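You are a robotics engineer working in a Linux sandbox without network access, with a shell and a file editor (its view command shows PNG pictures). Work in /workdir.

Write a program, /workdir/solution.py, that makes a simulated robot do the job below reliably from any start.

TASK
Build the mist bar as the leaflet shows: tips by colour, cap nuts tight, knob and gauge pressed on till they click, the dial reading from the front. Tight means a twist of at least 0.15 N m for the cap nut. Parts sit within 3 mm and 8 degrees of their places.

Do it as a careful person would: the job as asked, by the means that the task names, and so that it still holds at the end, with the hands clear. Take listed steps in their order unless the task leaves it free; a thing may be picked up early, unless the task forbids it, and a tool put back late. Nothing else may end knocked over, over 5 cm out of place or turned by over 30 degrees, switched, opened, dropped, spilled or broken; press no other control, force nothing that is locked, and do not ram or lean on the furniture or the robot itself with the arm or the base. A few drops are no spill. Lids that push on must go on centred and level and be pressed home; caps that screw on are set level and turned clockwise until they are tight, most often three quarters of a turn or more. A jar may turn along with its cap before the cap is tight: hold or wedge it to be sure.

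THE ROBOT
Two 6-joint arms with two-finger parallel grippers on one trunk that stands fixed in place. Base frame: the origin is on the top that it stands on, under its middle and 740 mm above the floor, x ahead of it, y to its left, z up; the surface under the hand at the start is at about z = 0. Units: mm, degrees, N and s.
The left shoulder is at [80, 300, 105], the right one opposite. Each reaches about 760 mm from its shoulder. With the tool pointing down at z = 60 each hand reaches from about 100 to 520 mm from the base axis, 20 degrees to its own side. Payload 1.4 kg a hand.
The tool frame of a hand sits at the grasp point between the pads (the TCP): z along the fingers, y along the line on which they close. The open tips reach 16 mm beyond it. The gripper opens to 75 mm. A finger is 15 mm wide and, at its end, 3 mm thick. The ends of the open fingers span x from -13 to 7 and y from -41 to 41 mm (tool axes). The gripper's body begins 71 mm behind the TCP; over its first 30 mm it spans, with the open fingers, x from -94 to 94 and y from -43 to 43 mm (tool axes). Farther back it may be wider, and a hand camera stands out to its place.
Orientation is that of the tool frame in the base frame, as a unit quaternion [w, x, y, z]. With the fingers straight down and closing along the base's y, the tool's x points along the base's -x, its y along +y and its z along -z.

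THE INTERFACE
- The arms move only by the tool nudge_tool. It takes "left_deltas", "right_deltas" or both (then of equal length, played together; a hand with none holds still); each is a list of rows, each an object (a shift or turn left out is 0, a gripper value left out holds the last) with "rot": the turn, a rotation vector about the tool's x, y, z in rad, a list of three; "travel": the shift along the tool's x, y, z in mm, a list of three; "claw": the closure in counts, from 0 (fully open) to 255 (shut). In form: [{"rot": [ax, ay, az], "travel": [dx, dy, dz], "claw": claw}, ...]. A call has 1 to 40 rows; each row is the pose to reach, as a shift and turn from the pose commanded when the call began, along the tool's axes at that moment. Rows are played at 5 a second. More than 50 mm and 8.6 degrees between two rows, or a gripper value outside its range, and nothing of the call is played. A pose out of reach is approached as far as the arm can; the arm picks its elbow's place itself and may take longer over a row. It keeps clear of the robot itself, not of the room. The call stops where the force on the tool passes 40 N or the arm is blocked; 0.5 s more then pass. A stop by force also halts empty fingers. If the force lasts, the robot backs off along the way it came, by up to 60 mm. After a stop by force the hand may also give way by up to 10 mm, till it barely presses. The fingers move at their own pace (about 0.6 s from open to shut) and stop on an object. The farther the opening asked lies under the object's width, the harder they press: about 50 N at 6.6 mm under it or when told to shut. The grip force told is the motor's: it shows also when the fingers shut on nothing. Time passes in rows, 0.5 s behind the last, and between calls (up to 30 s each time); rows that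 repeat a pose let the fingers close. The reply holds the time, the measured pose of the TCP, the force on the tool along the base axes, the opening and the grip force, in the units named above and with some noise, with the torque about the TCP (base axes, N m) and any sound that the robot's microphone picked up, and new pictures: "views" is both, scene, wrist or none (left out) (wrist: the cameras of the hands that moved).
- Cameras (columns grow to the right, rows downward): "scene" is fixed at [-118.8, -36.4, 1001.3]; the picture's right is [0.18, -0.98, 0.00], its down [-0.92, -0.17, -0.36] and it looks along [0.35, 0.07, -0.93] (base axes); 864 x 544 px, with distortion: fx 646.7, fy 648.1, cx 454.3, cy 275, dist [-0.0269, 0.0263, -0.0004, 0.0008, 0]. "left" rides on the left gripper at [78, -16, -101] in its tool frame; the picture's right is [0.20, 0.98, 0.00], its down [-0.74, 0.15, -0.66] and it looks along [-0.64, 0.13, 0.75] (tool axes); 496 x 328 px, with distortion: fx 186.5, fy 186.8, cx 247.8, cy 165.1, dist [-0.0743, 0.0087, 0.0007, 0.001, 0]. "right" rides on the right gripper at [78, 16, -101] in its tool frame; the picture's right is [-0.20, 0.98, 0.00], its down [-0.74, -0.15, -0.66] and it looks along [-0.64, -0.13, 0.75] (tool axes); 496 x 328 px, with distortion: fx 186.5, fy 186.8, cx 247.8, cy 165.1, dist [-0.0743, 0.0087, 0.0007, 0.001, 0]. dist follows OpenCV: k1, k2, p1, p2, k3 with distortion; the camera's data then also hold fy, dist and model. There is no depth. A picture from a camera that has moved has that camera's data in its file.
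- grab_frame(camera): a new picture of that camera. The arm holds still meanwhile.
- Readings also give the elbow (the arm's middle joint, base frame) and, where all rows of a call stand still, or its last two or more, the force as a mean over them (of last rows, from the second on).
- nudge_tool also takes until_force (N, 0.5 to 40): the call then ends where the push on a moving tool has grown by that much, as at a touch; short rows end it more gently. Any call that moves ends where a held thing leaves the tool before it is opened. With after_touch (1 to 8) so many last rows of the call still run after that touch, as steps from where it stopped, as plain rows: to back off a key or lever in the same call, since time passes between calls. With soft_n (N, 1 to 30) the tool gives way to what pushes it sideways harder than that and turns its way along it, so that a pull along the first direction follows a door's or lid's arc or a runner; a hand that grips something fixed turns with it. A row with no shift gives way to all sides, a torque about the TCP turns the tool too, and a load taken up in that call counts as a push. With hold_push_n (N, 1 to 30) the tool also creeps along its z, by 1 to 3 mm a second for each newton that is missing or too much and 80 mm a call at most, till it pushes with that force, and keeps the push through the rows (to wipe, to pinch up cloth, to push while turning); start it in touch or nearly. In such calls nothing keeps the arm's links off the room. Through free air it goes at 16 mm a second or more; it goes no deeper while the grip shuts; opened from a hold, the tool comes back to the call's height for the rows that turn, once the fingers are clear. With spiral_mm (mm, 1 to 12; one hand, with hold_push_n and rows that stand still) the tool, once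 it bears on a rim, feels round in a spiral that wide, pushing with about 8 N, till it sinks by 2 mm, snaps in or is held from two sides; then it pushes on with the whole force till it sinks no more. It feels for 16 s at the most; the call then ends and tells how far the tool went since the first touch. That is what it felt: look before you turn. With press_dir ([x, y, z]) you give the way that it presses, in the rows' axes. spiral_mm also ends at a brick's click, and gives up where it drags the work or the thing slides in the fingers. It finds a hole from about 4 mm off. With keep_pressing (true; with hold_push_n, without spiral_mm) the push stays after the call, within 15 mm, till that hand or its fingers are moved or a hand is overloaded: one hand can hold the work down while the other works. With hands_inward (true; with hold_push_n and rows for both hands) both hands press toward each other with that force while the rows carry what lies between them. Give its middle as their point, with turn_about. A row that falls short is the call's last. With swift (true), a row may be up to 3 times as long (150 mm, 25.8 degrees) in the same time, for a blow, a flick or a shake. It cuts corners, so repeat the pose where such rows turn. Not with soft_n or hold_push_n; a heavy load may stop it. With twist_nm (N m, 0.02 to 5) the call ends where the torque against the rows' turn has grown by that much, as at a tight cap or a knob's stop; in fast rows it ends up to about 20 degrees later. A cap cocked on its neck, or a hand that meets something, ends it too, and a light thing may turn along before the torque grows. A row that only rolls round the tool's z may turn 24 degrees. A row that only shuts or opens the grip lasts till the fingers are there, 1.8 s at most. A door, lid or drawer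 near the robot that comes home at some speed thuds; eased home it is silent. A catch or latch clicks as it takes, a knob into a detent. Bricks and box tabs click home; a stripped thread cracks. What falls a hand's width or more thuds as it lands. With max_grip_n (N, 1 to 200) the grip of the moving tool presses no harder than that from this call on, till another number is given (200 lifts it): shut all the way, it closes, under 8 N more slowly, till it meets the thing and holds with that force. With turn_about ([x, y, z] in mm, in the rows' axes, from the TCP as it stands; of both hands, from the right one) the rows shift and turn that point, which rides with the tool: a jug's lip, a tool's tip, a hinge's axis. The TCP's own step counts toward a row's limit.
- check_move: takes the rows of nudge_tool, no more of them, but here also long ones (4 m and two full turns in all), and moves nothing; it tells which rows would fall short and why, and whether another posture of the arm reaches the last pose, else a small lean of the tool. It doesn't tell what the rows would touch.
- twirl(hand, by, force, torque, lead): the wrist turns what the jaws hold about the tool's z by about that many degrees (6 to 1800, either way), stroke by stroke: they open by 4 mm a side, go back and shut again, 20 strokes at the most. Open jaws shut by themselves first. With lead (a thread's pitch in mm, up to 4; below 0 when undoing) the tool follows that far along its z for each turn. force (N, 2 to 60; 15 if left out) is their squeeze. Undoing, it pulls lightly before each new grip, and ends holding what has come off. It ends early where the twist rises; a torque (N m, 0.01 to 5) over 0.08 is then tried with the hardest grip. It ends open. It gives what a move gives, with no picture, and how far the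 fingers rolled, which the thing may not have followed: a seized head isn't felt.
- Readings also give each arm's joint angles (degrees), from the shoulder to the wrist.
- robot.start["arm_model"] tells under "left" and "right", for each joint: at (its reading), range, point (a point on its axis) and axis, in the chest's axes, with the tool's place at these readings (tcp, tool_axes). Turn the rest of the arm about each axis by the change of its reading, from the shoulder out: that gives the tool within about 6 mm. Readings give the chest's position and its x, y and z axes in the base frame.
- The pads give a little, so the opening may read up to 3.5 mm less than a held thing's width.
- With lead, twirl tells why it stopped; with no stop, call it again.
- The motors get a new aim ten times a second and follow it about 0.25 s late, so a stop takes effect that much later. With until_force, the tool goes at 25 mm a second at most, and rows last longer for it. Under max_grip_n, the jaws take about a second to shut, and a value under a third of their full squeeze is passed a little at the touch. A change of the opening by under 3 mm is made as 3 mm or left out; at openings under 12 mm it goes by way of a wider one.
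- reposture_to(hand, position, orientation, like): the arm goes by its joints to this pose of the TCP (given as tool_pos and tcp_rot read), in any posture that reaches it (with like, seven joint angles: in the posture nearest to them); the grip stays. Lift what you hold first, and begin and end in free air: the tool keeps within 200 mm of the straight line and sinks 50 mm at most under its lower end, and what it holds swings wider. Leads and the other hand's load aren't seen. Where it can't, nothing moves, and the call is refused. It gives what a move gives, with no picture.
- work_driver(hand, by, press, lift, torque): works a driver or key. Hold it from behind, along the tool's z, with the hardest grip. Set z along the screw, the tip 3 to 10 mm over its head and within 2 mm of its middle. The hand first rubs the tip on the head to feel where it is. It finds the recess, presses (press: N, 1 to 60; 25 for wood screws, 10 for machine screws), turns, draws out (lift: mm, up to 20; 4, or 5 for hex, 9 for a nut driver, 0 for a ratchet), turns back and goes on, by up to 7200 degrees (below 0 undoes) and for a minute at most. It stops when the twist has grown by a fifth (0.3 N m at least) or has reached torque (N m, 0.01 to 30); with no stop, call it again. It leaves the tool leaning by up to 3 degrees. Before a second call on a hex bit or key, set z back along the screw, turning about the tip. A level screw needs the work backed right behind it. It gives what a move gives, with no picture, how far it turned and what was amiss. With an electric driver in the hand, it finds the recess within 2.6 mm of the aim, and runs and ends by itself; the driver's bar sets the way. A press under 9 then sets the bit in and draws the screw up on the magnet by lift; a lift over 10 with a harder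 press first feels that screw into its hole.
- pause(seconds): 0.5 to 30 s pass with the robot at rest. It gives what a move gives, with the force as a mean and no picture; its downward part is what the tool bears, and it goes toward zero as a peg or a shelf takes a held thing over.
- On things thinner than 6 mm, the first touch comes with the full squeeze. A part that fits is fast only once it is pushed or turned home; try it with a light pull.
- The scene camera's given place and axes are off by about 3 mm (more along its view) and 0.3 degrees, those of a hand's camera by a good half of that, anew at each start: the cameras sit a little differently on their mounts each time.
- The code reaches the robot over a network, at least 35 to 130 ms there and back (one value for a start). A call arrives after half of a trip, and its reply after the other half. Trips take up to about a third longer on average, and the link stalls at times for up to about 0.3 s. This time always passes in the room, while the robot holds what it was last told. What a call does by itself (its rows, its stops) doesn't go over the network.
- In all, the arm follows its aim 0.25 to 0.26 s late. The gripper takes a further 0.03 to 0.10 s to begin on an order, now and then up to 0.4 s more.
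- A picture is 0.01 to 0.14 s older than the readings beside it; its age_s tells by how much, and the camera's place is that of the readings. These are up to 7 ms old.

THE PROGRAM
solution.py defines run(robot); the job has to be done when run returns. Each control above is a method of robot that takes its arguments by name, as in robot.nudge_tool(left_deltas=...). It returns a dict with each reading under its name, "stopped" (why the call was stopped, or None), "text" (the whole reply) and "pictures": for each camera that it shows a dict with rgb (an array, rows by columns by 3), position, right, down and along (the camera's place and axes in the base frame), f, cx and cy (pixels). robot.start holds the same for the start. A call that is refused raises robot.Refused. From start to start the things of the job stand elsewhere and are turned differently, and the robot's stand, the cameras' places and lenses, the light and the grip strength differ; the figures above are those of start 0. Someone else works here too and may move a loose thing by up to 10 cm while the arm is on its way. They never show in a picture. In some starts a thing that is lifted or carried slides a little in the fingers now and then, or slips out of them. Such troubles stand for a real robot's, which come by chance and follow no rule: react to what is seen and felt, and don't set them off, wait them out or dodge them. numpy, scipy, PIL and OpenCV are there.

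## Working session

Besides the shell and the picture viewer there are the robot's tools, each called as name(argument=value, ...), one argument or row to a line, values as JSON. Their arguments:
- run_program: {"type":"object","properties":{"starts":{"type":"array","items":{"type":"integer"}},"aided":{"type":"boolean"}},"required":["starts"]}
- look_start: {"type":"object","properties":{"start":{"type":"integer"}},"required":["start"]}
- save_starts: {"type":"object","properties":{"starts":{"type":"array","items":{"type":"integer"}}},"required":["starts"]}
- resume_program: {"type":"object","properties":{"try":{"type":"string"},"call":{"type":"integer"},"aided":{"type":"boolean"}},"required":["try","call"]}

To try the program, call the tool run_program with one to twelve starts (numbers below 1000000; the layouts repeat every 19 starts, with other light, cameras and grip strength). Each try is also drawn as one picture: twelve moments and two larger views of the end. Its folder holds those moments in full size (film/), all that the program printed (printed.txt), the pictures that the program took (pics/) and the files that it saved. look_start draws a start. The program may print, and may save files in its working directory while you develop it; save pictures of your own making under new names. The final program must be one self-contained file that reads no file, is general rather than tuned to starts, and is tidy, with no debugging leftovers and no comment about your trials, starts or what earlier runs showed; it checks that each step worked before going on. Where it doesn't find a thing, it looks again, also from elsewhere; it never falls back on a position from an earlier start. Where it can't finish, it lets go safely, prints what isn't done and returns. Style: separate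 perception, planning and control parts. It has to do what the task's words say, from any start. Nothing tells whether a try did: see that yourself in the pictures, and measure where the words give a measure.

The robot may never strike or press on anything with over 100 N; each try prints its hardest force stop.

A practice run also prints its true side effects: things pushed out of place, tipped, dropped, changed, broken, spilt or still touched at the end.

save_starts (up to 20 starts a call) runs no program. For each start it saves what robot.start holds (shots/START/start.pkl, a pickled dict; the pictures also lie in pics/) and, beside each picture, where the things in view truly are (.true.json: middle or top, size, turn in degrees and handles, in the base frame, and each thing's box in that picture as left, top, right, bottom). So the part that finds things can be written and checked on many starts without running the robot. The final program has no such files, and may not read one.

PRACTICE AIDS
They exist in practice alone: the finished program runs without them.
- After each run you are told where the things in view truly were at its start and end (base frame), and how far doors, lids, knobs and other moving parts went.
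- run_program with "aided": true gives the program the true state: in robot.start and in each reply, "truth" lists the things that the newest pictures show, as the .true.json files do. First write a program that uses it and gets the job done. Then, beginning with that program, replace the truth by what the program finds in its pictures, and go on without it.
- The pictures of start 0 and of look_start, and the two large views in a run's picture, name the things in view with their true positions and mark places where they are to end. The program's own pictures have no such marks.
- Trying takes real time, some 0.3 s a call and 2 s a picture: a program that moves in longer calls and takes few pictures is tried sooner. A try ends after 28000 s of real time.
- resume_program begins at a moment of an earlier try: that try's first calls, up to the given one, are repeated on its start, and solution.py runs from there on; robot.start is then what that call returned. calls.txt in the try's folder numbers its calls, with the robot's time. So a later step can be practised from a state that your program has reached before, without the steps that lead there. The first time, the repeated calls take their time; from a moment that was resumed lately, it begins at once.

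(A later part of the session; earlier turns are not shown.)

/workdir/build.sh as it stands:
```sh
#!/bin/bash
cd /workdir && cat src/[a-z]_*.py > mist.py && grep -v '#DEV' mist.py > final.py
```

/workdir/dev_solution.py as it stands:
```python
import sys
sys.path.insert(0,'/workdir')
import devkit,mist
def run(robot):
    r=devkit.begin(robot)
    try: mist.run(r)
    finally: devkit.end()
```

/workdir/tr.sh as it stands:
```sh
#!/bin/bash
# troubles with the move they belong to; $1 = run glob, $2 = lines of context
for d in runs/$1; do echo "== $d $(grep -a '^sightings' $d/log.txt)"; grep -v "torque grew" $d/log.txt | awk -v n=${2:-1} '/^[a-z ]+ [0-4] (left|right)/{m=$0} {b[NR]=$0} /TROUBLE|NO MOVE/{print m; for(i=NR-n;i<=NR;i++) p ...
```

```bash
cd /workdir; ./tr.sh "033_start*" 3 200; cat zb.py zi.py
```

```text
== runs/033_start27 sightings [19, 25] bar yaw -0.3
strainer 2 right 75/0 45/0 cost 1.6 [129.65  39.93  17.4 ] -> [ 325.53 -109.53   26.  ] call 25
      closed 15.9 mid [-0.18 -0.39 16.85] T(0.9 -2.8 0.6) t0 z0-36
       slip? 1.31/1.31 [ 0.14 -0.16 -0.12] -0 T(0.6 -2.0 -0.2) t0 z28-64
    FORCED DROP strainer [195.05  -7.54 121.06]
    TROUBLE dropped 42
seal 2 right 105/0 45/0 cost 1.0 [197.79 101.4   13.85] -> [ 325.53 -109.53   53.  ] call 130
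      closed 15.3 mid [-0.58 -0.33 11.65] T(2.0 -0.6 -2.7) t0 z12-16
       slip? 1.53/1.53 [-0.1   0.06  0.17] -0 T(2.0 -0.1 -2.6) t0 z39-43
    FORCED DROP seal [269.31 -16.09 104.03]
    TROUBLE dropped 152
seal 2 left 0/30 -60/30 cost 14.1 [284.02   6.86   1.85] -> [ 325.53 -109.53   53.  ] call 180
       track 1.18 (-0.4 -0.0 -0.0) T(1.5 1.5 0.3) t180 z0-4
      take tries 2 miss [0.79 0.17 0.5 ]
      STOP stopped in row 2 (left hand): the force on the tool passed its limit at 40 N (the readings 190
    TROUBLE the left hand was stopped in row 2 (left hand): the force on the tool passed its limit at 40 N (the readings are from after the stop); the commanded pose is now the measured one 190
seal 2 right 0/30 45/30 cost 14.7 [284.66   6.38   1.85] -> [ 325.53 -109.53   53.  ] call 216
      floor 1.0 err 0.6 [-4.7, -4.8, 2.9]
       track 1.19 (1.0 -0.2 0.0) T(1.3 -1.7 -0.5) t180 z0-4
      take tries 1 miss [0.7  0.32 0.01]
    TROUBLE the fingers did not close on the seal 225
seal 2 left 0/30 -30/30 cost 18.2 [284.32   5.7    1.85] -> [ 325.53 -109.53   53.  ] call 252
       track 1.32 (1.6 0.5 0.0) T(1.4 0.8 0.3) t180 z0-4
       track 1.36 (0.8 0.4 0.0) T(0.6 0.5 0.3) t180 z0-4
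      take tries 2 miss [ 1.11  0.11 -0.29]
    TROUBLE the fingers did not close on the seal 262
seal 2 right 0/30 15/30 cost 19.5 [285.19   4.79   1.85] -> [ 325.53 -109.53   53.  ] call 288
       track 1.44 (-0.9 0.1 -0.0) T(4.1 -2.0 -0.4) t180 z0-4 old
      take tries 1 miss [-0.57  0.92 -0.23]
      STOP stopped in row 2 (right hand): the force on the tool passed its limit at 40 N (the reading 298
    TROUBLE the right hand was stopped in row 2 (right hand): the force on the tool passed its limit at 40 N (the readings are from after the stop); the commanded pose is now the measured one 298
seal 2 left 0/30 -90/30 cost 22.3 [284.45   5.47   1.85] -> [ 325.53 -109.53   53.  ] call 327
      floor 1.0 err 0.3 [-1.3, 0.8, 3.3]
       track 1.41 (2.0 0.9 0.0) T(1.0 0.6 -0.2) t180 z0-4
      take tries 1 miss [1.02 0.13 0.4 ]
    TROUBLE the fingers did not close on the seal 336
seal 2 right 0/30 75/30 cost 22.9 [284.83   6.62   1.85] -> [ 325.53 -109.53   53.  ] call 362
       track 1.30 (-0.0 -0.0 -0.0) T(2.4 -2.1 -0.3) t180 z0-4 old
       track 1.30 (-0.0 -0.0 -0.0) T(2.4 -2.1 -0.3) t180 z0-4 old
      take tries 5 miss [1.2  0.98 0.03]
    TROUBLE the fingers did not close on the seal 375
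seal 2 left 0/30 0/30 cost 26.6 [284.77   5.22   1.85] -> [ 325.53 -109.53   53.  ] call 402
       track 1.40 (-0.6 -0.2 -0.0) T(1.7 1.3 0.1) t180 z0-4
      take tries 3 miss [0.92 0.25 0.48]
      STOP stopped in row 1 (left hand): the force on the tool passed its limit at 40 N (the readings 413
    TROUBLE the left hand was stopped in row 1 (left hand): the force on the tool passed its limit at 40 N (the readings are from after the stop); the commanded pose is now the measured one 413
seal 2 right 0/30 -15/30 cost 27.8 [285.21   2.79   1.85] -> [ 325.53 -109.53   53.  ] call 439
      floor 1.0 err 0.5 [-2.5, -3.4, 3.3]
       track 1.32 (0.1 -0.0 0.0) T(2.8 -2.3 -0.4) t180 z0-4
      take tries 1 miss [ 0.61 -0.09  0.13]
    TROUBLE the fingers did not close on the seal 452
seal 2 left 0/30 -120/30 cost 30.9 [284.94   3.92   1.85] -> [ 325.53 -109.53   53.  ] call 481
       track 1.32 (1.1 -0.1 0.0) T(1.5 2.1 0.2) t180 z0-4
       track 1.42 (-0.4 0.0 -0.0) T(1.9 2.0 0.2) t180 z0-4
      take tries 2 miss [ 0.92  0.14 -0.6 ]
    TROUBLE the fingers did not close on the seal 491
spool 0 right 0/10 60/10 cost 1.7 [271.3  -74.62  18.75] -> [325.62  15.47  22.  ] call 517
      closed 12.9 mid [ 0.66  0.05 12.62] T(0.7 -2.2 0.3) t0 z0-38
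       slip? 1.14/1.14 [-0.04  0.23  0.33] -0 T(1.4 -1.2 0.8) t0 z28-67
    FORCED DROP spool [295.27 -32.19 119.54]
    TROUBLE dropped 535
knob 0 left -30/0 15/0 cost 0.4 [397.1   77.67   9.  ] -> [325.62  15.47  48.  ] call 644
      closed 33.0 mid [ 0.1   0.48 12.52] T(2.4 1.6 2.3) t0 z0-18
       slip? 1.53/1.53 [ 0.73 -0.19 -0.93] 0 T(1.8 0.2 1.3) t0 z27-45
    FORCED DROP knob [369.29  53.77 113.38]
    TROUBLE dropped 664
gauge 4 right -9/0 0/0 cost 0.0 [ 287.35 -417.77   22.75] -> [ 325.44 -234.53   34.  ] call 727
      closed 39.3 mid [ 0.19  0.08 17.46] T(1.3 -1.6 0.3) t0 z4-42
       slip? 1.17/1.17 [ 0.14  0.14 -0.14] -0 T(1.5 -1.8 0.4) t0 z31-70
    FORCED DROP gauge [ 308.68 -298.23  128.84]
    TROUBLE dropped 745
gauge 4 right 138/30 -45/30 cost 11.0 [ 93.   -66.09  18.75] -> [ 325.44 -234.53   34.  ] call 829
       track 1.22 (2.3 -0.3 0.0) T(5.7 -5.1 0.3) t0 z0-38
       track 0.74 (3.6 0.6 0.0) T(8.8 -7.1 0.3) t0 z0-38
       track 0.70 (1.5 -1.1 0.0) T(9.2 -8.9 0.3) t0 z0-38
    TROUBLE the gauge is not where it was 837
gauge 4 right 72/0 75/0 cost 0.0 [111.45 -96.5   18.75] -> [112. -96.   0.] call 967
      take tries 2 miss [0.07 1.15 0.28]
      closed 39.0 mid [ 0.2  -0.18 18.05] T(2.2 -3.3 0.2) t0 z0-38
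      STOP stopped in row 6 (right hand): the held thing left the tool; the commanded pose is now the 976
    TROUBLE the right hand was stopped in row 6 (right hand): the held thing left the tool; the commanded pose is now the measured one 976
== runs/033_start28 sightings [19, 31] bar yaw -0.3
strainer 2 right 45/0 30/0 cost 1.0 [ 135.98 -138.57   17.4 ] -> [ 375.89 -160.07   26.  ] call 24
      closed 16.3 mid [-0.04 -0.83 16.86] T(2.1 -1.0 0.6) t3 z0-37
       slip? 1.57/1.57 [ 0.07  0.28 -0.15] -0 T(-0.4 0.4 0.5) t3 z30-67
    FORCED DROP strainer [ 246.46 -146.98  118.84]
    TROUBLE dropped 41
seal 2 right 45/0 30/0 cost 1.1 [236.72  64.28  13.85] -> [ 375.89 -160.07   53.  ] call 99
      closed 15.4 mid [ 0.87 -0.29 11.7 ] T(2.5 -0.6 -1.8) t0 z12-16
       slip? 1.58/1.58 [-0.05  0.12 -0.01] -0 T(2.1 -0.7 -1.8) t0 z40-44
    FORCED DROP seal [333.49 -91.57 105.76]
    TROUBLE dropped 120
yellow tip 2 right 45/0 60/0 cost 1.3 [ 201.36 -327.53   12.89] -> [ 375.89 -160.07   57.  ] call 186
      closed 9.9 mid [-0.46 -0.32 14.15] T(2.2 -0.2 -1.1) t0 z4-22
       slip? 1.51/1.51 [-0.04  0.26  0.13] 0 T(2.1 -0.8 0.1) t0 z33-52
    FORCED DROP yellow tip [ 252.68 -279.21  112.99]
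    TROUBLE dropped 204
cap nut 2 right 45/0 -15/0 cost 0.2 [ 243.47 -133.81   12.35] -> [ 375.89 -160.07   37.5 ] call 284
      closed 31.4 mid [-3.69 -0.28 16.11] T(2.2 0.6 0.6) t0 z0-25
       slip? 1.43/1.43 [-0.44 -0.1   0.9 ] 0 T(1.6 -0.0 1.2) t1 z28-54
    FORCED DROP cap nut [ 342.53 -155.25  119.32]
    TROUBLE dropped 300
spool 0 right 30/10 45/10 cost 1.4 [ 305.95 -158.92   18.75] -> [376.04 -35.07  22.  ] call 419
      closed 12.8 mid [-0.24 -0.44 13.53] T(2.5 -0.7 0.2) t1 z0-38
       slip? 1.20/1.20 [-0.05  0.3   0.06] -0 T(1.6 -1.3 0.3) t1 z29-68
    FORCED DROP spool [355.08 -66.92 117.59]
    TROUBLE dropped 435
knob 0 left -30/10 -45/10 cost 1.1 [377.48  78.79   9.  ] -> [376.04 -35.07  48.  ] call 537
      closed 33.0 mid [ 0.72  0.36 12.23] T(1.4 1.1 0.6) t0 z0-18
       slip? 1.44/1.44 [ 0.41 -0.25 -0.44] 0 T(1.3 0.5 -0.3) t0 z27-46
    FORCED DROP knob [374.89  50.48 113.57]
    TROUBLE dropped 561
gauge 4 right -12/0 -15/0 cost 0.1 [ 264.97 -431.87   22.75] -> [ 375.73 -285.07   34.  ] call 635
      closed 39.4 mid [ 0.43 -0.15 18.06] T(1.8 -1.1 0.2) t0 z4-42
       slip? 1.20/1.20 [ 0.48  0.27 -0.56] -0 T(3.0 -1.0 -0.5) t0 z32-70
    FORCED DROP gauge [ 340.47 -326.94  130.35]
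    TROUBLE dropped 654
gauge 4 right -28/24 0/-29 cost 0.4 [ 434.73 -393.97   14.13] -> [160. -48.   0.] call 678
       track 1.03 (5.4 3.3 0.0) T?
       track 0.99 (9.0 3.4 0.0) T?
       track 0.00 (0.0 0.0 0.0) T?
    TROUBLE the gauge is not where it was 689
gauge 4 right 15/0 15/0 cost 2.0 [ 375.73 -285.07   47.14] -> [ 375.73 -285.07   34.  ] call 717
       seen_on 0.22 0.11 -2.0
    gauge 4 right 15/0 15/0 cost 2.0 [ 375.73 -285.07   47.14] -> [ 375.73 -285.07   34.  ] call 717
       track 0.00 (0.0 0.0 0.0) T?
    TROUBLE the gauge is not where it was 721
gauge 4 right 45/0 45/0 cost 6.3 [ 375.73 -285.07   56.84] -> [ 375.73 -285.07   34.  ] call 748
       seen_on 0.90 0.76 4.1
    gauge 4 right 45/0 45/0 cost 6.3 [ 375.73 -285.07   56.84] -> [ 375.73 -285.07   34.  ] call 748
       track 0.00 (0.0 0.0 0.0) T?
    TROUBLE the gauge is not where it was 752
gauge 4 right 56/-36 -15/17 cost 8.1 [ 206.29 -326.47   14.13] -> [ 368. -448.    0.] call 782
       seen_on 0.85 0.74 11.3
    gauge 4 right 56/-36 -15/17 cost 8.1 [ 206.29 -326.47   14.13] -> [ 368. -448.    0.] call 782
       track 0.00 (0.0 0.0 0.0) T?
    TROUBLE the gauge is not where it was 786
gauge 4 right 112/10 -75/10 cost 7.5 [435.07 -98.68  18.75] -> [ 375.73 -285.07   34.  ] call 812
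       seen_on 0.79 0.61 -0.3
    gauge 4 right 112/10 -75/10 cost 7.5 [435.07 -98.68  18.75] -> [ 375.73 -285.07   34.  ] call 812
       track 0.00 (0.0 0.0 0.0) T?
    TROUBLE the gauge is not where it was 817
gauge 4 right 112/10 -75/10 cost 7.5 [435.07 -98.68  18.75] -> [ 375.73 -285.07   34.  ] call 812
       seen_on 0.33 0.14 -7.7
       seen_on 0.80 0.73 23.3
       seen_on 0.21 0.12 -2.1
    NO MOVE gauge [(array([362.74, -67.36,  53.03]), array([-0.98,  0.19, -0.01]))]
gauge 4 right -45/0 -45/0 cost 12.5 [ 375.73 -285.07   58.55] -> [ 375.73 -285.07   34.  ] call 866
       seen_on 0.92 0.76 5.8
    gauge 4 right -45/0 -45/0 cost 12.5 [ 375.73 -285.07   58.55] -> [ 375.73 -285.07   34.  ] call 866
       track 0.00 (0.0 0.0 0.0) T?
    TROUBLE the gauge is not where it was 869
gauge 4 right 53/-36 75/17 cost 11.1 [ 206.01 -326.13   14.14] -> [128. -64.   0.] call 899
       seen_on 0.85 0.74 11.1
    gauge 4 right 53/-36 75/17 cost 11.1 [ 206.01 -326.13   14.14] -> [128. -64.   0.] call 899
       track 0.00 (0.0 0.0 0.0) T?
    TROUBLE the gauge is not where it was 903
gauge 4 right -10/20 -75/20 cost 14.9 [ 436.51 -327.88   18.75] -> [ 375.73 -285.07   34.  ] call 929
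       track 1.00 (1.0 -1.5 0.0) T?
       track 0.89 (-5.5 -2.7 -0.0) T?
      take tries 5 miss [ 0.1  -5.2  -5.49]
    TROUBLE the fingers did not close on the gauge 942
== runs/033_start29 sightings [24, 33] bar yaw -0.2
strainer 2 right 45/0 30/0 cost 1.0 [272.39 -84.83  17.4 ] -> [ 375.88 -159.84   26.  ] call 24
      closed 16.1 mid [-1.21 -0.54 16.68] T(2.2 -1.4 0.6) t0 z0-36
       slip? 1.55/1.55 [ 0.1  -0.04 -0.1 ] -0 T(1.4 -0.4 0.4) t0 z28-64
    FORCED DROP strainer [ 352.03 -142.88  121.23]
    TROUBLE dropped 40
seal 2 right 75/0 30/0 cost 0.9 [248.03  38.64  13.85] -> [ 375.88 -159.84   53.  ] call 100
      closed 16.1 mid [-2.52 -0.83 13.79] T(2.7 0.4 -0.5) t13 z11-20
       slip? 1.55/1.55 [-0.16  0.18  0.04] 0 T(0.9 -1.5 -0.0) t13 z38-47
    FORCED DROP seal [290.29 -26.21 103.87]
    TROUBLE dropped 121
yellow tip 2 right 0/0 60/0 cost 1.2 [ 258.67 -349.8    12.89] -> [ 375.88 -159.84   57.  ] call 181
      closed 9.9 mid [ 0.87 -0.21 14.48] T(0.8 -0.5 0.9) t0 z4-23
       slip? 1.45/1.45 [-0.02  0.29 -0.  ] 0 T(1.5 -0.6 0.5) t0 z34-52
    FORCED DROP yellow tip [ 289.69 -302.66  112.66]
    TROUBLE dropped 201
yellow tip 2 right 0/0 60/0 cost 1.2 [ 258.67 -349.8    12.89] -> [ 375.88 -159.84   57.  ] call 181
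       seen_on 0.39 -0.02 -4.3
       seen_on 0.34 -0.01 -7.1
       seen_on 0.34 -0.01 -3.3
    NO MOVE yellow tip []
cap nut 2 right 15/0 75/0 cost 0.0 [ 286.57 -230.83   12.35] -> [144. -16.   0.] call 247
       slip? 1.51/1.51 [-0.29 -0.19  0.39] 0 T(0.9 -0.0 -1.1) t1 z86-112
      carry 75/0 260
      put down 1.37 [0. 0. 1.] T(2.1 -0.7 0.7) t0 z0-25
    NO MOVE yellow tip [(array([ 324.74, -283.94,    6.65]), array([ 0.93, -0.3 , -0.24]))]
cap nut 2 right 15/0 75/0 cost 0.0 [ 286.57 -230.83   12.35] -> [144. -16.   0.] call 247
      put down 1.37 [0. 0. 1.] T(2.1 -0.7 0.7) t0 z0-25
    NO MOVE yellow tip [(array([ 324.74, -283.94,    6.65]), array([ 0.93, -0.3 , -0.24]))]
    LOOK AGAIN 268
    NO MOVE yellow tip [(array([ 325.09, -283.51,    6.65]), array([ 0.93, -0.29, -0.24]))]
cap nut 2 right 15/0 75/0 cost 0.0 [ 286.57 -230.83   12.35] -> [144. -16.   0.] call 247
    LOOK AGAIN 268
    NO MOVE yellow tip [(array([ 325.09, -283.51,    6.65]), array([ 0.93, -0.29, -0.24]))]
    LOOK AGAIN 290
    NO MOVE yellow tip [(array([ 324.86, -283.81,    6.65]), array([ 0.93, -0.27, -0.24]))]
cap nut 2 right 15/0 75/0 cost 0.0 [ 286.57 -230.83   12.35] -> [144. -16.   0.] call 247
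    LOOK AGAIN 290
    NO MOVE yellow tip [(array([ 324.86, -283.81,    6.65]), array([ 0.93, -0.27, -0.24]))]
    LOOK AGAIN 315
    NO MOVE yellow tip [(array([ 324.1 , -283.91,    6.65]), array([ 0.93, -0.27, -0.24]))]
cap nut 2 right 15/0 75/0 cost 0.0 [ 286.57 -230.83   12.35] -> [144. -16.   0.] call 247
    LOOK AGAIN 315
    NO MOVE yellow tip [(array([ 324.1 , -283.91,    6.65]), array([ 0.93, -0.27, -0.24]))]
    LOOK AGAIN 336
    NO MOVE yellow tip [(array([ 325.08, -284.36,    6.65]), array([ 0.93, -0.29, -0.24]))]
cap nut 2 right 15/0 75/0 cost 0.0 [ 286.57 -230.83   12.35] -> [144. -16.   0.] call 247
    LOOK AGAIN 336
    NO MOVE yellow tip [(array([ 325.08, -284.36,    6.65]), array([ 0.93, -0.29, -0.24]))]
    LOOK AGAIN 358
    NO MOVE yellow tip [(array([ 324.87, -283.8 ,    6.65]), array([ 0.93, -0.29, -0.24]))]
cap nut 2 right 15/0 75/0 cost 0.0 [ 286.57 -230.83   12.35] -> [144. -16.   0.] call 247
    LOOK AGAIN 358
    NO MOVE yellow tip [(array([ 324.87, -283.8 ,    6.65]), array([ 0.93, -0.29, -0.24]))]
    LOOK AGAIN 380
    NO MOVE yellow tip [(array([ 326.76, -283.99,    6.65]), array([ 0.93, -0.29, -0.24]))]
spool 0 right -60/10 45/10 cost 1.4 [ 161.65 -489.76   18.75] -> [375.99 -34.84  22.  ] call 426
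      closed 13.0 mid [ 0.23 -1.02 14.23] T(1.0 1.2 0.2) t0 z0-38
       slip? 1.37/1.37 [-0.21  0.22  0.09] -0 T(0.9 1.7 0.6) t0 z29-67
    FORCED DROP spool [ 301.59 -185.94  120.12]
    TROUBLE dropped 444
knob 0 left -15/10 -45/10 cost 3.8 [468.09 128.39   9.  ] -> [375.99 -34.84  48.  ] call 523
      closed 33.0 mid [ 0.51  0.25 12.42] T(1.5 1.2 2.3) t0 z0-18
       slip? 1.43/1.43 [ 0.02 -0.08 -0.08] 0 T(2.1 0.6 2.6) t1 z27-46
    FORCED DROP knob [424.64  53.62 111.68]
    TROUBLE dropped 543
gauge 4 right 0/0 -15/0 cost 0.1 [ 324.47 -409.66   22.75] -> [ 375.77 -284.84   34.  ] call 632
      closed 39.2 mid [ 0.76 -0.03 18.19] T(1.5 -1.4 0.3) t0 z4-42
       slip? 1.26/1.26 [ 0.23 -0.11 -0.37] -0 T(2.5 -0.2 -0.7) t0 z31-70
    FORCED DROP gauge [ 355.3  -331.17  130.32]
    TROUBLE dropped 649
gauge 4 right 43/0 30/0 cost 1.2 [160.67  66.89  18.75] -> [ 375.77 -284.84   34.  ] call 722
      take tries 2 miss [ 1.01 -0.34 -0.34]
      closed 39.4 mid [-0.52 -0.99 18.52] T(1.4 -0.2 0.3) t0 z0-38
       slip? 1.08/1.08 [ 0.5   0.05 -0.58] -0 T(0.7 0.2 -0.6) t0 z25-63
    TROUBLE the gauge can't be set down the way it is held 732
== runs/033_start30 sightings [27, 14] bar yaw -0.1
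strainer 2 left 60/0 0/0 cost 1.0 [172.3  457.43  17.4 ] -> [375.91 240.34  26.  ] call 27
      closed 16.0 mid [-0.53  0.39 16.91] T(1.5 -2.2 0.6) t1 z0-36
       slip? 1.61/1.61 [ 0.11 -0.18  0.03] -0 T(0.8 -2.1 0.4) t1 z28-64
    FORCED DROP strainer [284.69 335.83 122.34]
    TROUBLE dropped 45
seal 2 left 30/0 0/0 cost 0.8 [245.61 399.08  13.85] -> [375.91 240.34  53.  ] call 97
      closed 16.0 mid [ 0.32  0.49 13.89] T(0.2 -0.5 2.2) t2 z13-17
       slip? 1.57/1.57 [ 0.13 -0.05 -0.25] -0 T(0.8 -2.2 2.2) t2 z42-46
    FORCED DROP seal [339.03 285.51 106.86]
    TROUBLE dropped 118
seal 2 left 0/0 -30/0 cost 5.8 [310.9  286.89   1.85] -> [375.91 240.34  53.  ] call 145
       track 1.38 (-0.1 0.2 -0.0) T(0.8 -1.2 1.8) t0 z0-4
       track 1.39 (0.1 -0.4 0.0) T(0.7 -0.8 1.8) t0 z0-4
      take tries 5 miss [ 2.02 -0.28 -0.73]
    TROUBLE the fingers did not close on the seal 160
seal 2 left 75/0 30/0 cost 8.4 [310.28 287.54   1.85] -> [375.91 240.34  53.  ] call 184
       track 1.44 (-0.1 -0.1 -0.0) T(1.5 -1.5 1.4) t0 z0-4
       track 1.42 (0.1 0.1 0.0) T(1.6 -1.6 1.4) t0 z0-4
      take tries 4 miss [ 1.08  0.   -0.52]
    TROUBLE the fingers did not close on the seal 199
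seal 2 left -75/0 -60/0 cost 10.6 [310.65 286.69   1.85] -> [375.91 240.34  53.  ] call 226
       track 1.33 (-0.0 0.0 -0.0) T(0.8 -0.7 1.5) t0 z0-4
       track 1.34 (-0.1 -0.1 -0.0) T(1.0 -0.7 1.5) t0 z0-4
      take tries 5 miss [ 1.51 -0.17  0.07]
    TROUBLE the fingers did not close on the seal 241
seal 2 left 30/10 60/10 cost 12.9 [309.9  287.59   1.85] -> [375.91 240.34  53.  ] call 267
       track 1.40 (2.0 -0.7 0.0) T(0.5 -2.0 1.6) t0 z0-4
       track 1.42 (-0.9 0.4 -0.0) T(1.5 -1.8 1.6) t0 z0-4
      take tries 2 miss [-0.13  1.1  -0.35]
    TROUBLE the fingers did not close on the seal 278
seal 2 left -30/10 -90/10 cost 15.2 [312.16 287.48   1.85] -> [375.91 240.34  53.  ] call 308
       track 1.48 (-0.1 0.0 -0.0) T(1.6 0.5 1.3) t0 z0-4
       track 1.48 (0.1 -0.0 0.0) T(1.6 0.5 1.3) t0 z0-4
      take tries 5 miss [ 1.76 -0.85 -0.26]
    TROUBLE the fingers did not close on the seal 323
seal 2 left 105/-10 90/-10 cost 17.6 [311.31 287.26   1.85] -> [375.91 240.34  53.  ] call 347
      floor 1.0 err -1.1 [-2.3, 0.2, 2.4]
       track 1.36 (1.2 0.4 0.0) T(2.3 -1.6 1.3) t0 z0-4
      take tries 1 miss [1.06 0.52 0.11]
    TROUBLE the fingers did not close on the seal 359
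yellow tip 2 left 0/-10 60/-10 cost 5.7 [112.3  205.14  12.89] -> [375.91 240.34  57.  ] call 475
      closed 9.9 mid [-0.81  0.32 15.31] T(2.4 -2.2 0.2) t0 z5-23
       slip? 1.65/1.65 [ 0.01  0.   -0.21] 0 T(1.4 -1.8 0.2) t0 z35-53
    FORCED DROP yellow tip [223.81 220.01 112.94]
    TROUBLE dropped 495
cap nut 2 left -15/0 -45/0 cost 0.3 [287.65 189.57  12.35] -> [375.91 240.34  37.5 ] call 552
      closed 31.2 mid [-2.74  0.26 15.32] T(2.5 -0.6 0.7) t0 z0-25
       slip? 1.48/1.48 [-0.69 -0.03  0.96] -0 T(2.4 -0.7 0.8) t0 z29-54
    FORCED DROP cap nut [357.39 230.26 118.9 ]
    TROUBLE dropped 568
spool 0 left -45/0 15/0 cost 0.6 [279.   -40.49  18.75] -> [376.13 365.34  22.  ] call 713
      closed 12.9 mid [-0.75  0.28 11.61] T(3.2 -0.5 0.2) t1 z0-38
       slip? 1.12/1.12 [ 0.02  0.24 -0.23] 0 T(2.2 -0.7 0.2) t1 z28-66
    FORCED DROP spool [305.19  62.02 117.13]
    TROUBLE dropped 732
knob 0 left 45/0 15/0 cost 0.0 [386.8  568.61   9.  ] -> [376.13 365.34  48.  ] call 787
    knob 0 left 45/0 15/0 cost 0.0 [386.8  568.61   9.  ] -> [376.13 365.34  48.  ] call 787
       track 1.71 (1.6 -0.7 0.0) T(0.6 -2.2 0.0) t0 z0-18
       track 0.00 (0.0 0.0 0.0) T?
    TROUBLE the knob is not where it was 792
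knob 0 left 45/20 45/20 cost 6.5 [458.26 613.57   9.  ] -> [376.13 365.34  48.  ] call 819
      closed 32.9 mid [ 0.76  0.9  13.24] T(-0.8 -0.2 2.6) t0 z0-18
       slip? 1.47/1.47 [ 0.8  -0.65 -1.24] -0 T(0.6 -0.7 1.8) t0 z29-47
    FORCED DROP knob [408.19 455.53 110.76]
    TROUBLE dropped 843
gauge 4 left -55/0 -30/0 cost 0.0 [135.7   94.42  22.75] -> [375.69 115.34  34.  ] call 902
      closed 39.3 mid [ 0.2   0.31 17.79] T(1.9 -0.3 0.2) t0 z4-42
       slip? 1.45/1.45 [ 0.71 -0.23 -1.12] -0 T(2.7 -2.1 -1.3) t0 z32-70
    FORCED DROP gauge [230.95 102.93 126.55]
    TROUBLE dropped 920
strainer 4 left -90/-12 -30/-12 cost 12.1 [412.85 314.15  17.4 ] -> [272. 160.   0.] call 947
       slip? 1.61/1.61 [0.09 0.17 0.01] -0 T(2.2 -2.5 -0.3) t2 z84-121
      carry -30/-12 965
      put down 1.57 [0. 0. 1.] T(2.9 -0.3 0.6) t0 z0-36
    NO MOVE gauge [(array([407.11, 374.57,  20.04]), array([-0.96,  0.28, -0.01]))]
import sys
from devkit import *
run,lo,hi=sys.argv[1],int(sys.argv[2]),int(sys.argv[3])
log=load(f'runs/{run}/log.pkl')
for i in range(lo,hi):
    n,k,o=log[i];s=k['hand']
    print(i,{a:b for a,b in k.items() if a not in('hand','position','like','orientation','views')},o[s+'_tool_pos'],o[s+'_joint angles'][-3:],o[s+'_force'],o[s+'_ft_torque'],o[s+'_width'],o[s+'_grip_force'],[(t['yaw'],t['foot_top_z']) for t in o.get('truth') or [] if 'nut' in t['name'] and norm((np.array(t['centre'])-o[s+'_tool_pos'])[:2])<25])
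import sys
from devkit import *
run,lo,hi,name=sys.argv[1],int(sys.argv[2]),int(sys.argv[3]),sys.argv[4]
log=load(f'runs/{run}/log.pkl')
for i in range(lo,hi):
    n,k,o=log[i];s=k['hand']
    print(i,o['time_s'],{a:b for a,b in k.items() if a not in('hand','position','like','orientation','views')},o[s+'_tool_pos'],o[s+'_force'],o[s+'_width'],o[s+'_grip_force'],o['text'].partition('heard:')[2].split('\n')[0],[(t['centre'],t['tilt']) for t in o.get('truth') or [] if name in t['name'] and norm((np.array(t['centre'])-o[s+'_tool_pos'])[:2])<150])
```

```bash
cd /workdir; ./build.sh; cp -r src bak/src_0830; cp dev_solution.py solution.py; cat runs/033_start28/printed.txt | tail -20; ls runs/033_start28
```

```text
Trying again, as dropped.
Trying again, as dropped.
Trying again, as dropped.
Trying again, as dropped.
Trying again, as dropped.
Trying again, as dropped.
Trying again, as dropped.
Trying again, as the gauge is not where it was.
Trying again, as the gauge is not where it was.
Trying again, as the gauge is not where it was.
Trying again, as the gauge is not where it was.
Trying again, as the gauge is not where it was.
Trying again, as the gauge is not where it was.
Trying again, as the gauge is not where it was.
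Trying again, as the fingers did not close on the gauge.
Not done: the gauge on port 5 from the left.
calls.txt
film
film.png
log.pkl
log.txt
notes.pkl
pics
printed.txt
rgb.bin
shots.png
solution.py
```

run_program(
  starts=[31,32,33,34,35,36,37,38],
  aided=true,
)

```text
start 31: the program ran to its end; ended at 1248 s after 709 calls; force stops 0; side effects: none; picture: runs/034_start31/film.png
truly, at the start (base frame, mm): green strainer middle [130.0, 136.0, 18.0], turned 43.0 degrees; red spray tip middle [183.0, -313.0, 13.0], turned -87.0 degrees; green strainer middle [130.0, 0.0, 18.0], turned -113.0 degrees; black seal middle [199.0, 192.0, 14.0], turned -90.0 degrees; yellow spray tip middle [177.0, -203.0, 13.0], turned -87.0 degrees; green strainer middle [236.0, 87.0, 18.0], turned 176.0 degrees; black seal middle [199.0, 137.0, 14.0], turned -90.0 degrees; blue spray tip middle [180.0, -258.0, 13.0], turned -87.0 degrees; brass valve spool middle [147.0, -44.0, 19.0], turned 133.0 degrees; cap nut middle [204.0, 45.0, 13.0], turned 1.0 degrees; cap nut middle [256.0, -39.0, 13.0], turned -87.0 degrees; cap nut middle [243.0, -118.0, 13.0], turned -94.0 degrees; orange valve knob middle [335.0, 202.0, 9.0], turned 163.0 degrees; pressure gauge middle [242.0, -295.0, 23.0], turned -87.0 degrees; tip board middle [212.0, -256.0, 7.0], turned -87.0 degrees; strainer board middle [225.0, 192.0, 9.0], turned -90.0 degrees
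truly, at the end (base frame, mm): red spray tip middle [327.0, 50.0, 66.0], turned 42.0 degrees; yellow spray tip middle [327.0, -10.0, 66.0], turned -30.0 degrees; blue spray tip middle [326.0, -70.0, 66.0], turned 42.0 degrees; cap nut middle [327.0, 50.0, 51.0], turned -12.0 degrees; cap nut middle [327.0, -10.0, 51.0], turned -125.0 degrees; cap nut middle [327.0, -70.0, 51.0], turned -160.0 degrees; orange valve knob middle [327.0, 115.0, 57.0], turned 88.0 degrees; pressure gauge middle [327.0, -135.0, 53.0], turned -82.0 degrees; tip board middle [212.0, -256.0, 7.0], turned -87.0 degrees; strainer board middle [225.0, 193.0, 9.0], turned -90.0 degrees

start 32: the program ran to its end; ended at 1390 s after 811 calls; force stops 0; side effects: none; picture: runs/034_start32/film.png
truly, at the start (base frame, mm): green strainer middle [441.0, 40.0, 18.0], turned -13.0 degrees; black seal middle [232.0, 95.0, 14.0], turned -90.0 degrees; red spray tip middle [271.0, -475.0, 13.0], turned -94.0 degrees; green strainer middle [136.0, -26.0, 18.0], turned 101.0 degrees; black seal middle [232.0, 40.0, 14.0], turned -90.0 degrees; yellow spray tip middle [279.0, -365.0, 13.0], turned -94.0 degrees; green strainer middle [275.0, -79.0, 18.0], turned -15.0 degrees; black seal middle [232.0, -15.0, 14.0], turned -90.0 degrees; blue spray tip middle [275.0, -420.0, 13.0], turned -94.0 degrees; brass valve spool middle [99.0, -37.0, 19.0], turned 170.0 degrees; cap nut middle [208.0, -103.0, 13.0], turned -116.0 degrees; cap nut middle [292.0, -138.0, 13.0], turned -106.0 degrees; cap nut middle [201.0, -172.0, 13.0], turned -69.0 degrees; orange valve knob middle [393.0, 122.0, 9.0], turned -57.0 degrees; pressure gauge middle [332.0, -464.0, 23.0], turned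 -94.0 degrees; leaflet middle [552.0, -276.0, 133.0], turned -97.0 degrees
truly, at the end (base frame, mm): red spray tip middle [377.0, -100.0, 66.0], turned -4.0 degrees; yellow spray tip middle [377.0, -160.0, 66.0], turned -69.0 degrees; blue spray tip middle [377.0, -220.0, 66.0], turned -96.0 degrees; cap nut middle [377.0, -220.0, 51.0], turned -128.0 degrees; cap nut middle [377.0, -160.0, 51.0], turned -116.0 degrees; cap nut middle [377.0, -100.0, 51.0], turned -79.0 degrees; orange valve knob middle [377.0, -35.0, 57.0], turned -72.0 degrees; pressure gauge middle [377.0, -285.0, 53.0], turned -88.0 degrees; tip board middle [307.0, -422.0, 7.0], turned -95.0 degrees; leaflet middle [552.0, -276.0, 133.0], turned -97.0 degrees; strainer board middle [258.0, 40.0, 9.0], turned -90.0 degrees
Trying again, as the spool can't be set down the way it is held.

start 33: the program ran to its end; ended at 1241 s after 719 calls; force stops 0; side effects: none; picture: runs/034_start33/film.png
truly, at the start (base frame, mm): green strainer middle [282.0, 129.0, 18.0], turned -11.0 degrees; black seal middle [171.0, 297.0, 14.0], turned -94.0 degrees; red spray tip middle [234.0, -234.0, 13.0], turned -89.0 degrees; green strainer middle [474.0, 98.0, 18.0], turned 11.0 degrees; black seal middle [167.0, 242.0, 14.0], turned -94.0 degrees; yellow spray tip middle [232.0, -124.0, 13.0], turned -89.0 degrees; green strainer middle [165.0, 40.0, 18.0], turned 10.0 degrees; black seal middle [163.0, 187.0, 14.0], turned -94.0 degrees; blue spray tip middle [248.0, -188.0, 13.0], turned 92.0 degrees; brass valve spool middle [124.0, 10.0, 19.0], turned 115.0 degrees; cap nut middle [306.0, 174.0, 13.0], turned -86.0 degrees; cap nut middle [254.0, 68.0, 13.0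], turned -103.0 degrees; cap nut middle [242.0, -44.0, 13.0], turned -103.0 degrees; orange valve knob middle [334.0, 279.0, 9.0], turned -131.0 degrees; pressure gauge middle [293.0, -218.0, 23.0], turned -89.0 degrees; tip board middle [265.0, -178.0, 7.0], turned -89.0 degrees
truly, at the end (base frame, mm): red spray tip middle [377.0, 100.0, 66.0], turned -26.0 degrees; yellow spray tip middle [376.0, 40.0, 66.0], turned -79.0 degrees; blue spray tip middle [377.0, -20.0, 66.0], turned 132.0 degrees; cap nut middle [377.0, 100.0, 51.0], turned -152.0 degrees; cap nut middle [377.0, -20.0, 51.0], turned 179.0 degrees; cap nut middle [377.0, 40.0, 51.0], turned -121.0 degrees; orange valve knob middle [377.0, 165.0, 57.0], turned -147.0 degrees; pressure gauge middle [377.0, -85.0, 53.0], turned -81.0 degrees; strainer board middle [193.0, 240.0, 9.0], turned -94.0 degrees; tip board middle [265.0, -178.0, 7.0], turned -89.0 degrees

start 34: the program ran to its end; ended at 1256 s after 744 calls; force stops 0; side effects: none; picture: runs/034_start34/film.png
truly, at the start (base frame, mm): black seal middle [232.0, 245.0, 14.0], turned -90.0 degrees; red spray tip middle [155.0, -241.0, 13.0], turned -152.0 degrees; green strainer middle [195.0, 9.0, 18.0], turned 89.0 degrees; black seal middle [232.0, 190.0, 14.0], turned -90.0 degrees; yellow spray tip middle [176.0, -65.0, 9.0], turned -82.0 degrees; green strainer middle [375.0, 212.0, 18.0], turned -165.0 degrees; black seal middle [232.0, 135.0, 14.0], turned -90.0 degrees; blue spray tip middle [179.0, -216.0, 13.0], turned -115.0 degrees; cap nut middle [291.0, 54.0, 13.0], turned -100.0 degrees; cap nut middle [283.0, 1.0, 13.0], turned -76.0 degrees; cap nut middle [288.0, -67.0, 13.0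], turned -75.0 degrees; orange valve knob middle [392.0, 276.0, 9.0], turned -105.0 degrees; pressure gauge middle [216.0, -278.0, 23.0], turned -115.0 degrees; strainer board middle [258.0, 190.0, 9.0], turned -90.0 degrees; tip board middle [208.0, -230.0, 7.0], turned -115.0 degrees; leaflet middle [586.0, 108.0, 133.0], turned -80.0 degrees
truly, at the end (base frame, mm): red spray tip middle [377.0, 50.0, 66.0], turned -81.0 degrees; yellow spray tip middle [376.0, -10.0, 66.0], turned -97.0 degrees; blue spray tip middle [376.0, -70.0, 66.0], turned 106.0 degrees; cap nut middle [377.0, 50.0, 51.0], turned -130.0 degrees; cap nut middle [377.0, -70.0, 51.0], turned -155.0 degrees; cap nut middle [377.0, -10.0, 51.0], turned -154.0 degrees; orange valve knob middle [377.0, 115.0, 57.0], turned -120.0 degrees; pressure gauge middle [377.0, -135.0, 53.0], turned -95.0 degrees; tip board middle [208.0, -230.0, 7.0], turned -115.0 degrees; strainer board middle [258.0, 190.0, 9.0], turned -90.0 degrees; leaflet middle [586.0, 108.0, 133.0], turned -80.0 degrees

start 35: the program ran to its end; ended at 1540 s after 881 calls; force stops 0; side effects: none; picture: runs/034_start35/film.png
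truly, at the start (base frame, mm): green strainer middle [395.0, 123.0, 18.0], turned 84.0 degrees; black seal middle [154.0, 238.0, 14.0], turned -95.0 degrees; red spray tip middle [180.0, -275.0, 13.0], turned -88.0 degrees; green strainer middle [92.0, -76.0, 18.0], turned -159.0 degrees; black seal middle [149.0, 183.0, 14.0], turned -95.0 degrees; yellow spray tip middle [161.0, -69.0, 9.0], turned 72.0 degrees; black seal middle [144.0, 129.0, 14.0], turned -95.0 degrees; brass valve spool middle [324.0, -225.0, 19.0], turned -30.0 degrees; cap nut middle [171.0, 46.0, 13.0], turned -114.0 degrees; cap nut middle [191.0, -15.0, 13.0], turned -83.0 degrees; cap nut middle [255.0, -51.0, 13.0], turned -91.0 degrees; orange valve knob middle [298.0, 239.0, 9.0], turned 119.0 degrees; pressure gauge middle [240.0, -258.0, 23.0], turned -88.0 degrees; tip board middle [210.0, -219.0, 7.0], turned -88.0 degrees; strainer board middle [175.0, 181.0, 9.0], turned -95.0 degrees; leaflet middle [547.0, 25.0, 133.0], turned -88.0 degrees
truly, at the end (base frame, mm): red spray tip middle [326.0, 50.0, 66.0], turned -30.0 degrees; yellow spray tip middle [327.0, -10.0, 66.0], turned 55.0 degrees; blue spray tip middle [327.0, -70.0, 66.0], turned 64.0 degrees; cap nut middle [327.0, -10.0, 51.0], turned -178.0 degrees; cap nut middle [327.0, 50.0, 51.0], turned -75.0 degrees; cap nut middle [327.0, -70.0, 51.0], turned -134.0 degrees; orange valve knob middle [327.0, 115.0, 57.0], turned 89.0 degrees; pressure gauge middle [327.0, -135.0, 53.0], turned -88.0 degrees; tip board middle [210.0, -219.0, 7.0], turned -88.0 degrees; strainer board middle [175.0, 181.0, 9.0], turned -95.0 degrees
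Trying again, as the cap nut does not drop onto its thread.
Trying again, as the cap nut does not drop onto its thread.

start 36: the program ran to its end; ended at 1160 s after 710 calls; force stops 0; side effects: none; picture: runs/034_start36/film.png
truly, at the start (base frame, mm): green strainer middle [242.0, -187.0, 18.0], turned -21.0 degrees; black seal middle [204.0, 198.0, 14.0], turned -111.0 degrees; red spray tip middle [284.0, -379.0, 13.0], turned -99.0 degrees; green strainer middle [366.0, 173.0, 18.0], turned -162.0 degrees; black seal middle [184.0, 147.0, 14.0], turned -111.0 degrees; yellow spray tip middle [304.0, -256.0, 13.0], turned -124.0 degrees; green strainer middle [281.0, -207.0, 18.0], turned -28.0 degrees; black seal middle [165.0, 95.0, 14.0], turned -111.0 degrees; blue spray tip middle [292.0, -325.0, 13.0], turned -99.0 degrees; brass valve spool middle [185.0, -394.0, 19.0], turned 136.0 degrees; cap nut middle [270.0, 5.0, 13.0], turned -105.0 degrees; cap nut middle [294.0, -54.0, 13.0], turned -114.0 degrees; cap nut middle [258.0, -135.0, 13.0], turned -26.0 degrees; orange valve knob middle [319.0, 241.0, 9.0], turned 88.0 degrees; pressure gauge middle [345.0, -374.0, 23.0], turned -99.0 degrees; tip board middle [324.0, -330.0, 7.0], turned -99.0 degrees
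truly, at the end (base frame, mm): red spray tip middle [377.0, 0.0, 66.0], turned -57.0 degrees; yellow spray tip middle [377.0, -60.0, 66.0], turned -81.0 degrees; blue spray tip middle [376.0, -120.0, 66.0], turned -45.0 degrees; cap nut middle [377.0, 0.0, 51.0], turned -165.0 degrees; cap nut middle [377.0, -120.0, 51.0], turned -175.0 degrees; cap nut middle [377.0, -60.0, 51.0], turned -35.0 degrees; orange valve knob middle [377.0, 65.0, 57.0], turned 147.0 degrees; pressure gauge middle [377.0, -185.0, 53.0], turned -85.0 degrees; tip board middle [324.0, -330.0, 7.0], turned -99.0 degrees; strainer board middle [209.0, 137.0, 9.0], turned -111.0 degrees

start 37: the program ran to its end; ended at 1130 s after 696 calls; force stops 0; side effects: none; picture: runs/034_start37/film.png
truly, at the start (base frame, mm): green strainer middle [236.0, -83.0, 18.0], turned 18.0 degrees; black seal middle [189.0, 101.0, 14.0], turned -86.0 degrees; red spray tip middle [192.0, -427.0, 13.0], turned 167.0 degrees; green strainer middle [139.0, -22.0, 18.0], turned 68.0 degrees; black seal middle [193.0, 46.0, 14.0], turned -86.0 degrees; yellow spray tip middle [189.0, -340.0, 13.0], turned -80.0 degrees; green strainer middle [372.0, 4.0, 18.0], turned -160.0 degrees; black seal middle [196.0, -8.0, 14.0], turned -86.0 degrees; blue spray tip middle [198.0, -394.0, 13.0], turned -80.0 degrees; brass valve spool middle [120.0, -120.0, 19.0], turned 92.0 degrees; cap nut middle [171.0, -101.0, 13.0], turned -26.0 degrees; cap nut middle [252.0, -137.0, 13.0], turned -96.0 degrees; cap nut middle [247.0, -259.0, 13.0], turned -96.0 degrees; orange valve knob middle [353.0, 217.0, 9.0], turned -82.0 degrees; pressure gauge middle [264.0, -423.0, 23.0], turned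 -80.0 degrees; leaflet middle [531.0, -229.0, 133.0], turned -85.0 degrees
truly, at the end (base frame, mm): red spray tip middle [327.0, -100.0, 66.0], turned -100.0 degrees; yellow spray tip middle [327.0, -160.0, 66.0], turned 7.0 degrees; blue spray tip middle [327.0, -220.0, 66.0], turned -82.0 degrees; cap nut middle [327.0, -100.0, 51.0], turned -40.0 degrees; cap nut middle [327.0, -160.0, 51.0], turned -113.0 degrees; cap nut middle [327.0, -220.0, 51.0], turned -143.0 degrees; orange valve knob middle [327.0, -35.0, 57.0], turned -112.0 degrees; pressure gauge middle [327.0, -285.0, 53.0], turned -88.0 degrees; tip board middle [230.0, -388.0, 7.0], turned -80.0 degrees; leaflet middle [531.0, -229.0, 133.0], turned -85.0 degrees; strainer board middle [218.0, 48.0, 9.0], turned -86.0 degrees

start 38: the program ran to its end; ended at 1254 s after 736 calls; force stops 0; side effects: none; picture: runs/034_start38/film.png
truly, at the start (base frame, mm): green strainer middle [447.0, 53.0, 18.0], turned 67.0 degrees; black seal middle [138.0, 180.0, 14.0], turned -104.0 degrees; red spray tip middle [247.0, -274.0, 13.0], turned -104.0 degrees; green strainer middle [157.0, 232.0, 8.0], turned 3.0 degrees; black seal middle [124.0, 127.0, 14.0], turned -104.0 degrees; green strainer middle [334.0, 148.0, 18.0], turned -13.0 degrees; black seal middle [110.0, 74.0, 14.0], turned -104.0 degrees; brass valve spool middle [188.0, -139.0, 19.0], turned 89.0 degrees; cap nut middle [277.0, 121.0, 13.0], turned -172.0 degrees; cap nut middle [277.0, 33.0, 13.0], turned -97.0 degrees; cap nut middle [252.0, -33.0, 13.0], turned 89.0 degrees; orange valve knob middle [387.0, 363.0, 9.0], turned 127.0 degrees; pressure gauge middle [309.0, -274.0, 23.0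], turned -104.0 degrees; tip board middle [291.0, -229.0, 7.0], turned -104.0 degrees; leaflet middle [576.0, 98.0, 133.0], turned -89.0 degrees; strainer board middle [149.0, 120.0, 9.0], turned -104.0 degrees
truly, at the end (base frame, mm): red spray tip middle [377.0, 99.0, 66.0], turned -25.0 degrees; yellow spray tip middle [377.0, 40.0, 66.0], turned 61.0 degrees; blue spray tip middle [377.0, -20.0, 66.0], turned -65.0 degrees; cap nut middle [377.0, 100.0, 51.0], turned 145.0 degrees; cap nut middle [377.0, -20.0, 51.0], turned -101.0 degrees; cap nut middle [377.0, 40.0, 51.0], turned 55.0 degrees; orange valve knob middle [377.0, 165.0, 57.0], turned 97.0 degrees; pressure gauge middle [377.0, -85.0, 53.0], turned -83.0 degrees; tip board middle [291.0, -229.0, 7.0], turned -104.0 degrees; strainer board middle [149.0, 121.0, 9.0], turned -105.0 degrees; leaflet middle [576.0, 98.0, 133.0], turned -89.0 degrees
```

```bash
cd /workdir; ./tr.sh "034_start*" 8 200; grep -a -A14 "TROUBLE" runs/034_start35/log.txt | cut -c1-200 | head -70
```

```text
== runs/034_start31 sightings [27, 26] bar yaw -0.2
== runs/034_start32 sightings [23, 33] bar yaw -0.3
spool 0 right 45/-10 -45/-10 cost 2.3 [ 95.98 -37.67  18.75] -> [375.96 -35.66  22.  ] call 620
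       track 1.25 (1.7 -1.7 0.0) T(0.6 0.7 0.2) t0 z0-38
       track 1.15 (-0.2 -0.5 -0.0) T(0.5 1.2 0.2) t0 z0-38
       track 1.16 (-0.2 0.2 -0.0) T(0.7 1.2 0.2) t0 z0-38
       track 1.16 (0.6 -0.1 0.0) T(0.2 0.8 0.2) t0 z0-38
       track 1.18 (-0.8 0.2 -0.0) T(0.9 1.3 0.2) t0 z0-38
      take tries 3 miss [-0.37 -0.79  0.15]
      closed 12.9 mid [ 0.36 -0.42 13.65] T(0.9 0.3 0.2) t0 z0-38
       slip? 1.12/1.15 [-7.27  0.12 -1.29] -21 T(0.8 0.1 1.3) t1 z28-66
    TROUBLE the spool can't be set down the way it is held 631
== runs/034_start33 sightings [33, 26] bar yaw -0.2
== runs/034_start34 sightings [32, 29] bar yaw 0.0
== runs/034_start35 sightings [30, 27] bar yaw -0.2
cap nut 3 right 45/0 0/0 cost 0.3 [254.49 -52.42  12.35] -> [326.07 -70.96  37.5 ] call 543
       track 1.37 (1.3 0.9 0.0) T(1.1 0.4 0.6) t0 z0-25
       track 1.31 (0.1 -0.3 0.0) T(0.9 0.6 0.6) t0 z0-25
      take tries 2 miss [-0.37 -0.33  0.18]
      closed 30.9 mid [-0.99 -0.42 16.19] T(1.9 -0.4 0.6) t0 z0-25
       slip? 1.36/1.36 [-0.46  0.09  0.96] 0 T(1.0 -0.0 1.0) t0 z28-53
       slip? 1.39/1.39 [-0.29 -0.16  0.71] 0 T(-0.6 0.5 2.7) t1 z90-116
      carry 0/0 557
      depth 2.7 T(1.8 0.0 7.8) t1 z48-73
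    TROUBLE the cap nut does not drop onto its thread 564
cap nut 3 right 60/0 -30/0 cost 1.5 [223.19  -3.58  12.35] -> [326.07 -70.96  37.5 ] call 601
       track 1.39 (0.3 -0.4 0.0) T(1.3 -0.1 0.6) t0 z0-25
       track 1.41 (-1.0 -0.1 -0.0) T(1.7 0.9 0.6) t0 z0-25
      take tries 5 miss [ 0.6  -1.1  -0.64]
      closed 30.9 mid [-2.29 -0.44 16.  ] T(1.7 0.9 0.6) t0 z0-25
       slip? 1.38/1.38 [-0.87  0.17  0.92] 0 T(0.7 -0.2 0.9) t0 z29-54
       slip? 1.44/1.44 [-0.33 -0.24  0.62] -0 T(-0.1 1.4 3.5) t1 z89-115
      carry -30/0 619
      depth 3.4 T(-1.9 -1.4 7.6) t1 z48-73
    TROUBLE the cap nut does not drop onto its thread 626
== runs/034_start36 sightings [29, 29] bar yaw -0.3
== runs/034_start37 sightings [18, 30] bar yaw -0.3
== runs/034_start38 sightings [33, 25] bar yaw -0.1
TROUBLE the cap nut does not drop onto its thread 564
   slip? 1.44/1.44 [-0.59  0.18  0.37] 0 T(-0.3 -1.0 1.8) t0 z91-116
  carry 60/0 569
  put down 1.38 [0. 0. 1.] T(1.0 0.9 0.7) t0 z0-25
LOOK AGAIN 577
cap nut 3 right 60/0 -30/0 cost 1.5 [223.19  -3.58  12.35] -> [326.07 -70.96  37.5 ] call 601
   track 1.33 (-0.2 0.9 -0.0) T(0.7 0.3 0.6) t0 z0-25
   track 1.44 (-0.6 0.7 -0.0) T(1.6 0.5 0.6) t0 z0-25
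   track 1.44 (0.4 -0.0 0.0) T(1.4 0.2 0.6) t0 z0-25
   track 1.38 (1.0 -1.0 0.0) T(0.1 -0.2 0.6) t0 z0-25
   track 1.37 (-0.1 0.8 -0.0) T(0.8 -0.5 0.6) t0 z0-25
   track 1.37 (-0.9 0.6 -0.0) T(1.8 0.0 0.6) t0 z0-25
   track 1.39 (0.3 -0.4 0.0) T(1.3 -0.1 0.6) t0 z0-25
   track 1.41 (-1.0 -0.1 -0.0) T(1.7 0.9 0.6) t0 z0-25
  take tries 5 miss [ 0.6  -1.1  -0.64]
--
TROUBLE the cap nut does not drop onto its thread 626
   slip? 1.46/1.46 [-0.42  0.21  0.43] 0 T(-0.5 -0.7 2.2) t1 z88-114
  carry 60/0 631
  put down 1.42 [0. 0. 1.] T(1.2 0.6 0.7) t0 z0-25
LOOK AGAIN 639
cap nut 3 left -75/10 -105/10 cost 1.6 [173.69 -50.2   12.35] -> [326.07 -70.96  37.5 ] call 669
   track 1.41 (1.7 -0.5 0.0) T(1.4 2.0 0.6) t0 z0-25
   track 1.45 (-0.5 0.9 -0.0) T(0.6 1.2 0.6) t0 z0-25
   track 1.45 (0.6 -0.4 0.0) T(0.8 1.9 0.6) t0 z0-25
   track 1.45 (0.1 -0.2 0.0) T(0.9 2.1 0.6) t0 z0-25
  take tries 2 miss [-0.02 -0.31 -0.5 ]
  closed 31.3 mid [-1.34  0.69 17.65] T(0.9 3.1 0.6) t0 z0-25
   slip? 1.42/1.42 [-0.16  0.03  0.24] 0 T(0.3 2.1 0.4) t0 z27-53
   slip? 1.40/1.40 [-0.08  0.08  0.08] 0 T(-0.7 3.0 3.3) t1 z89-115
  carry -105/10 683
```

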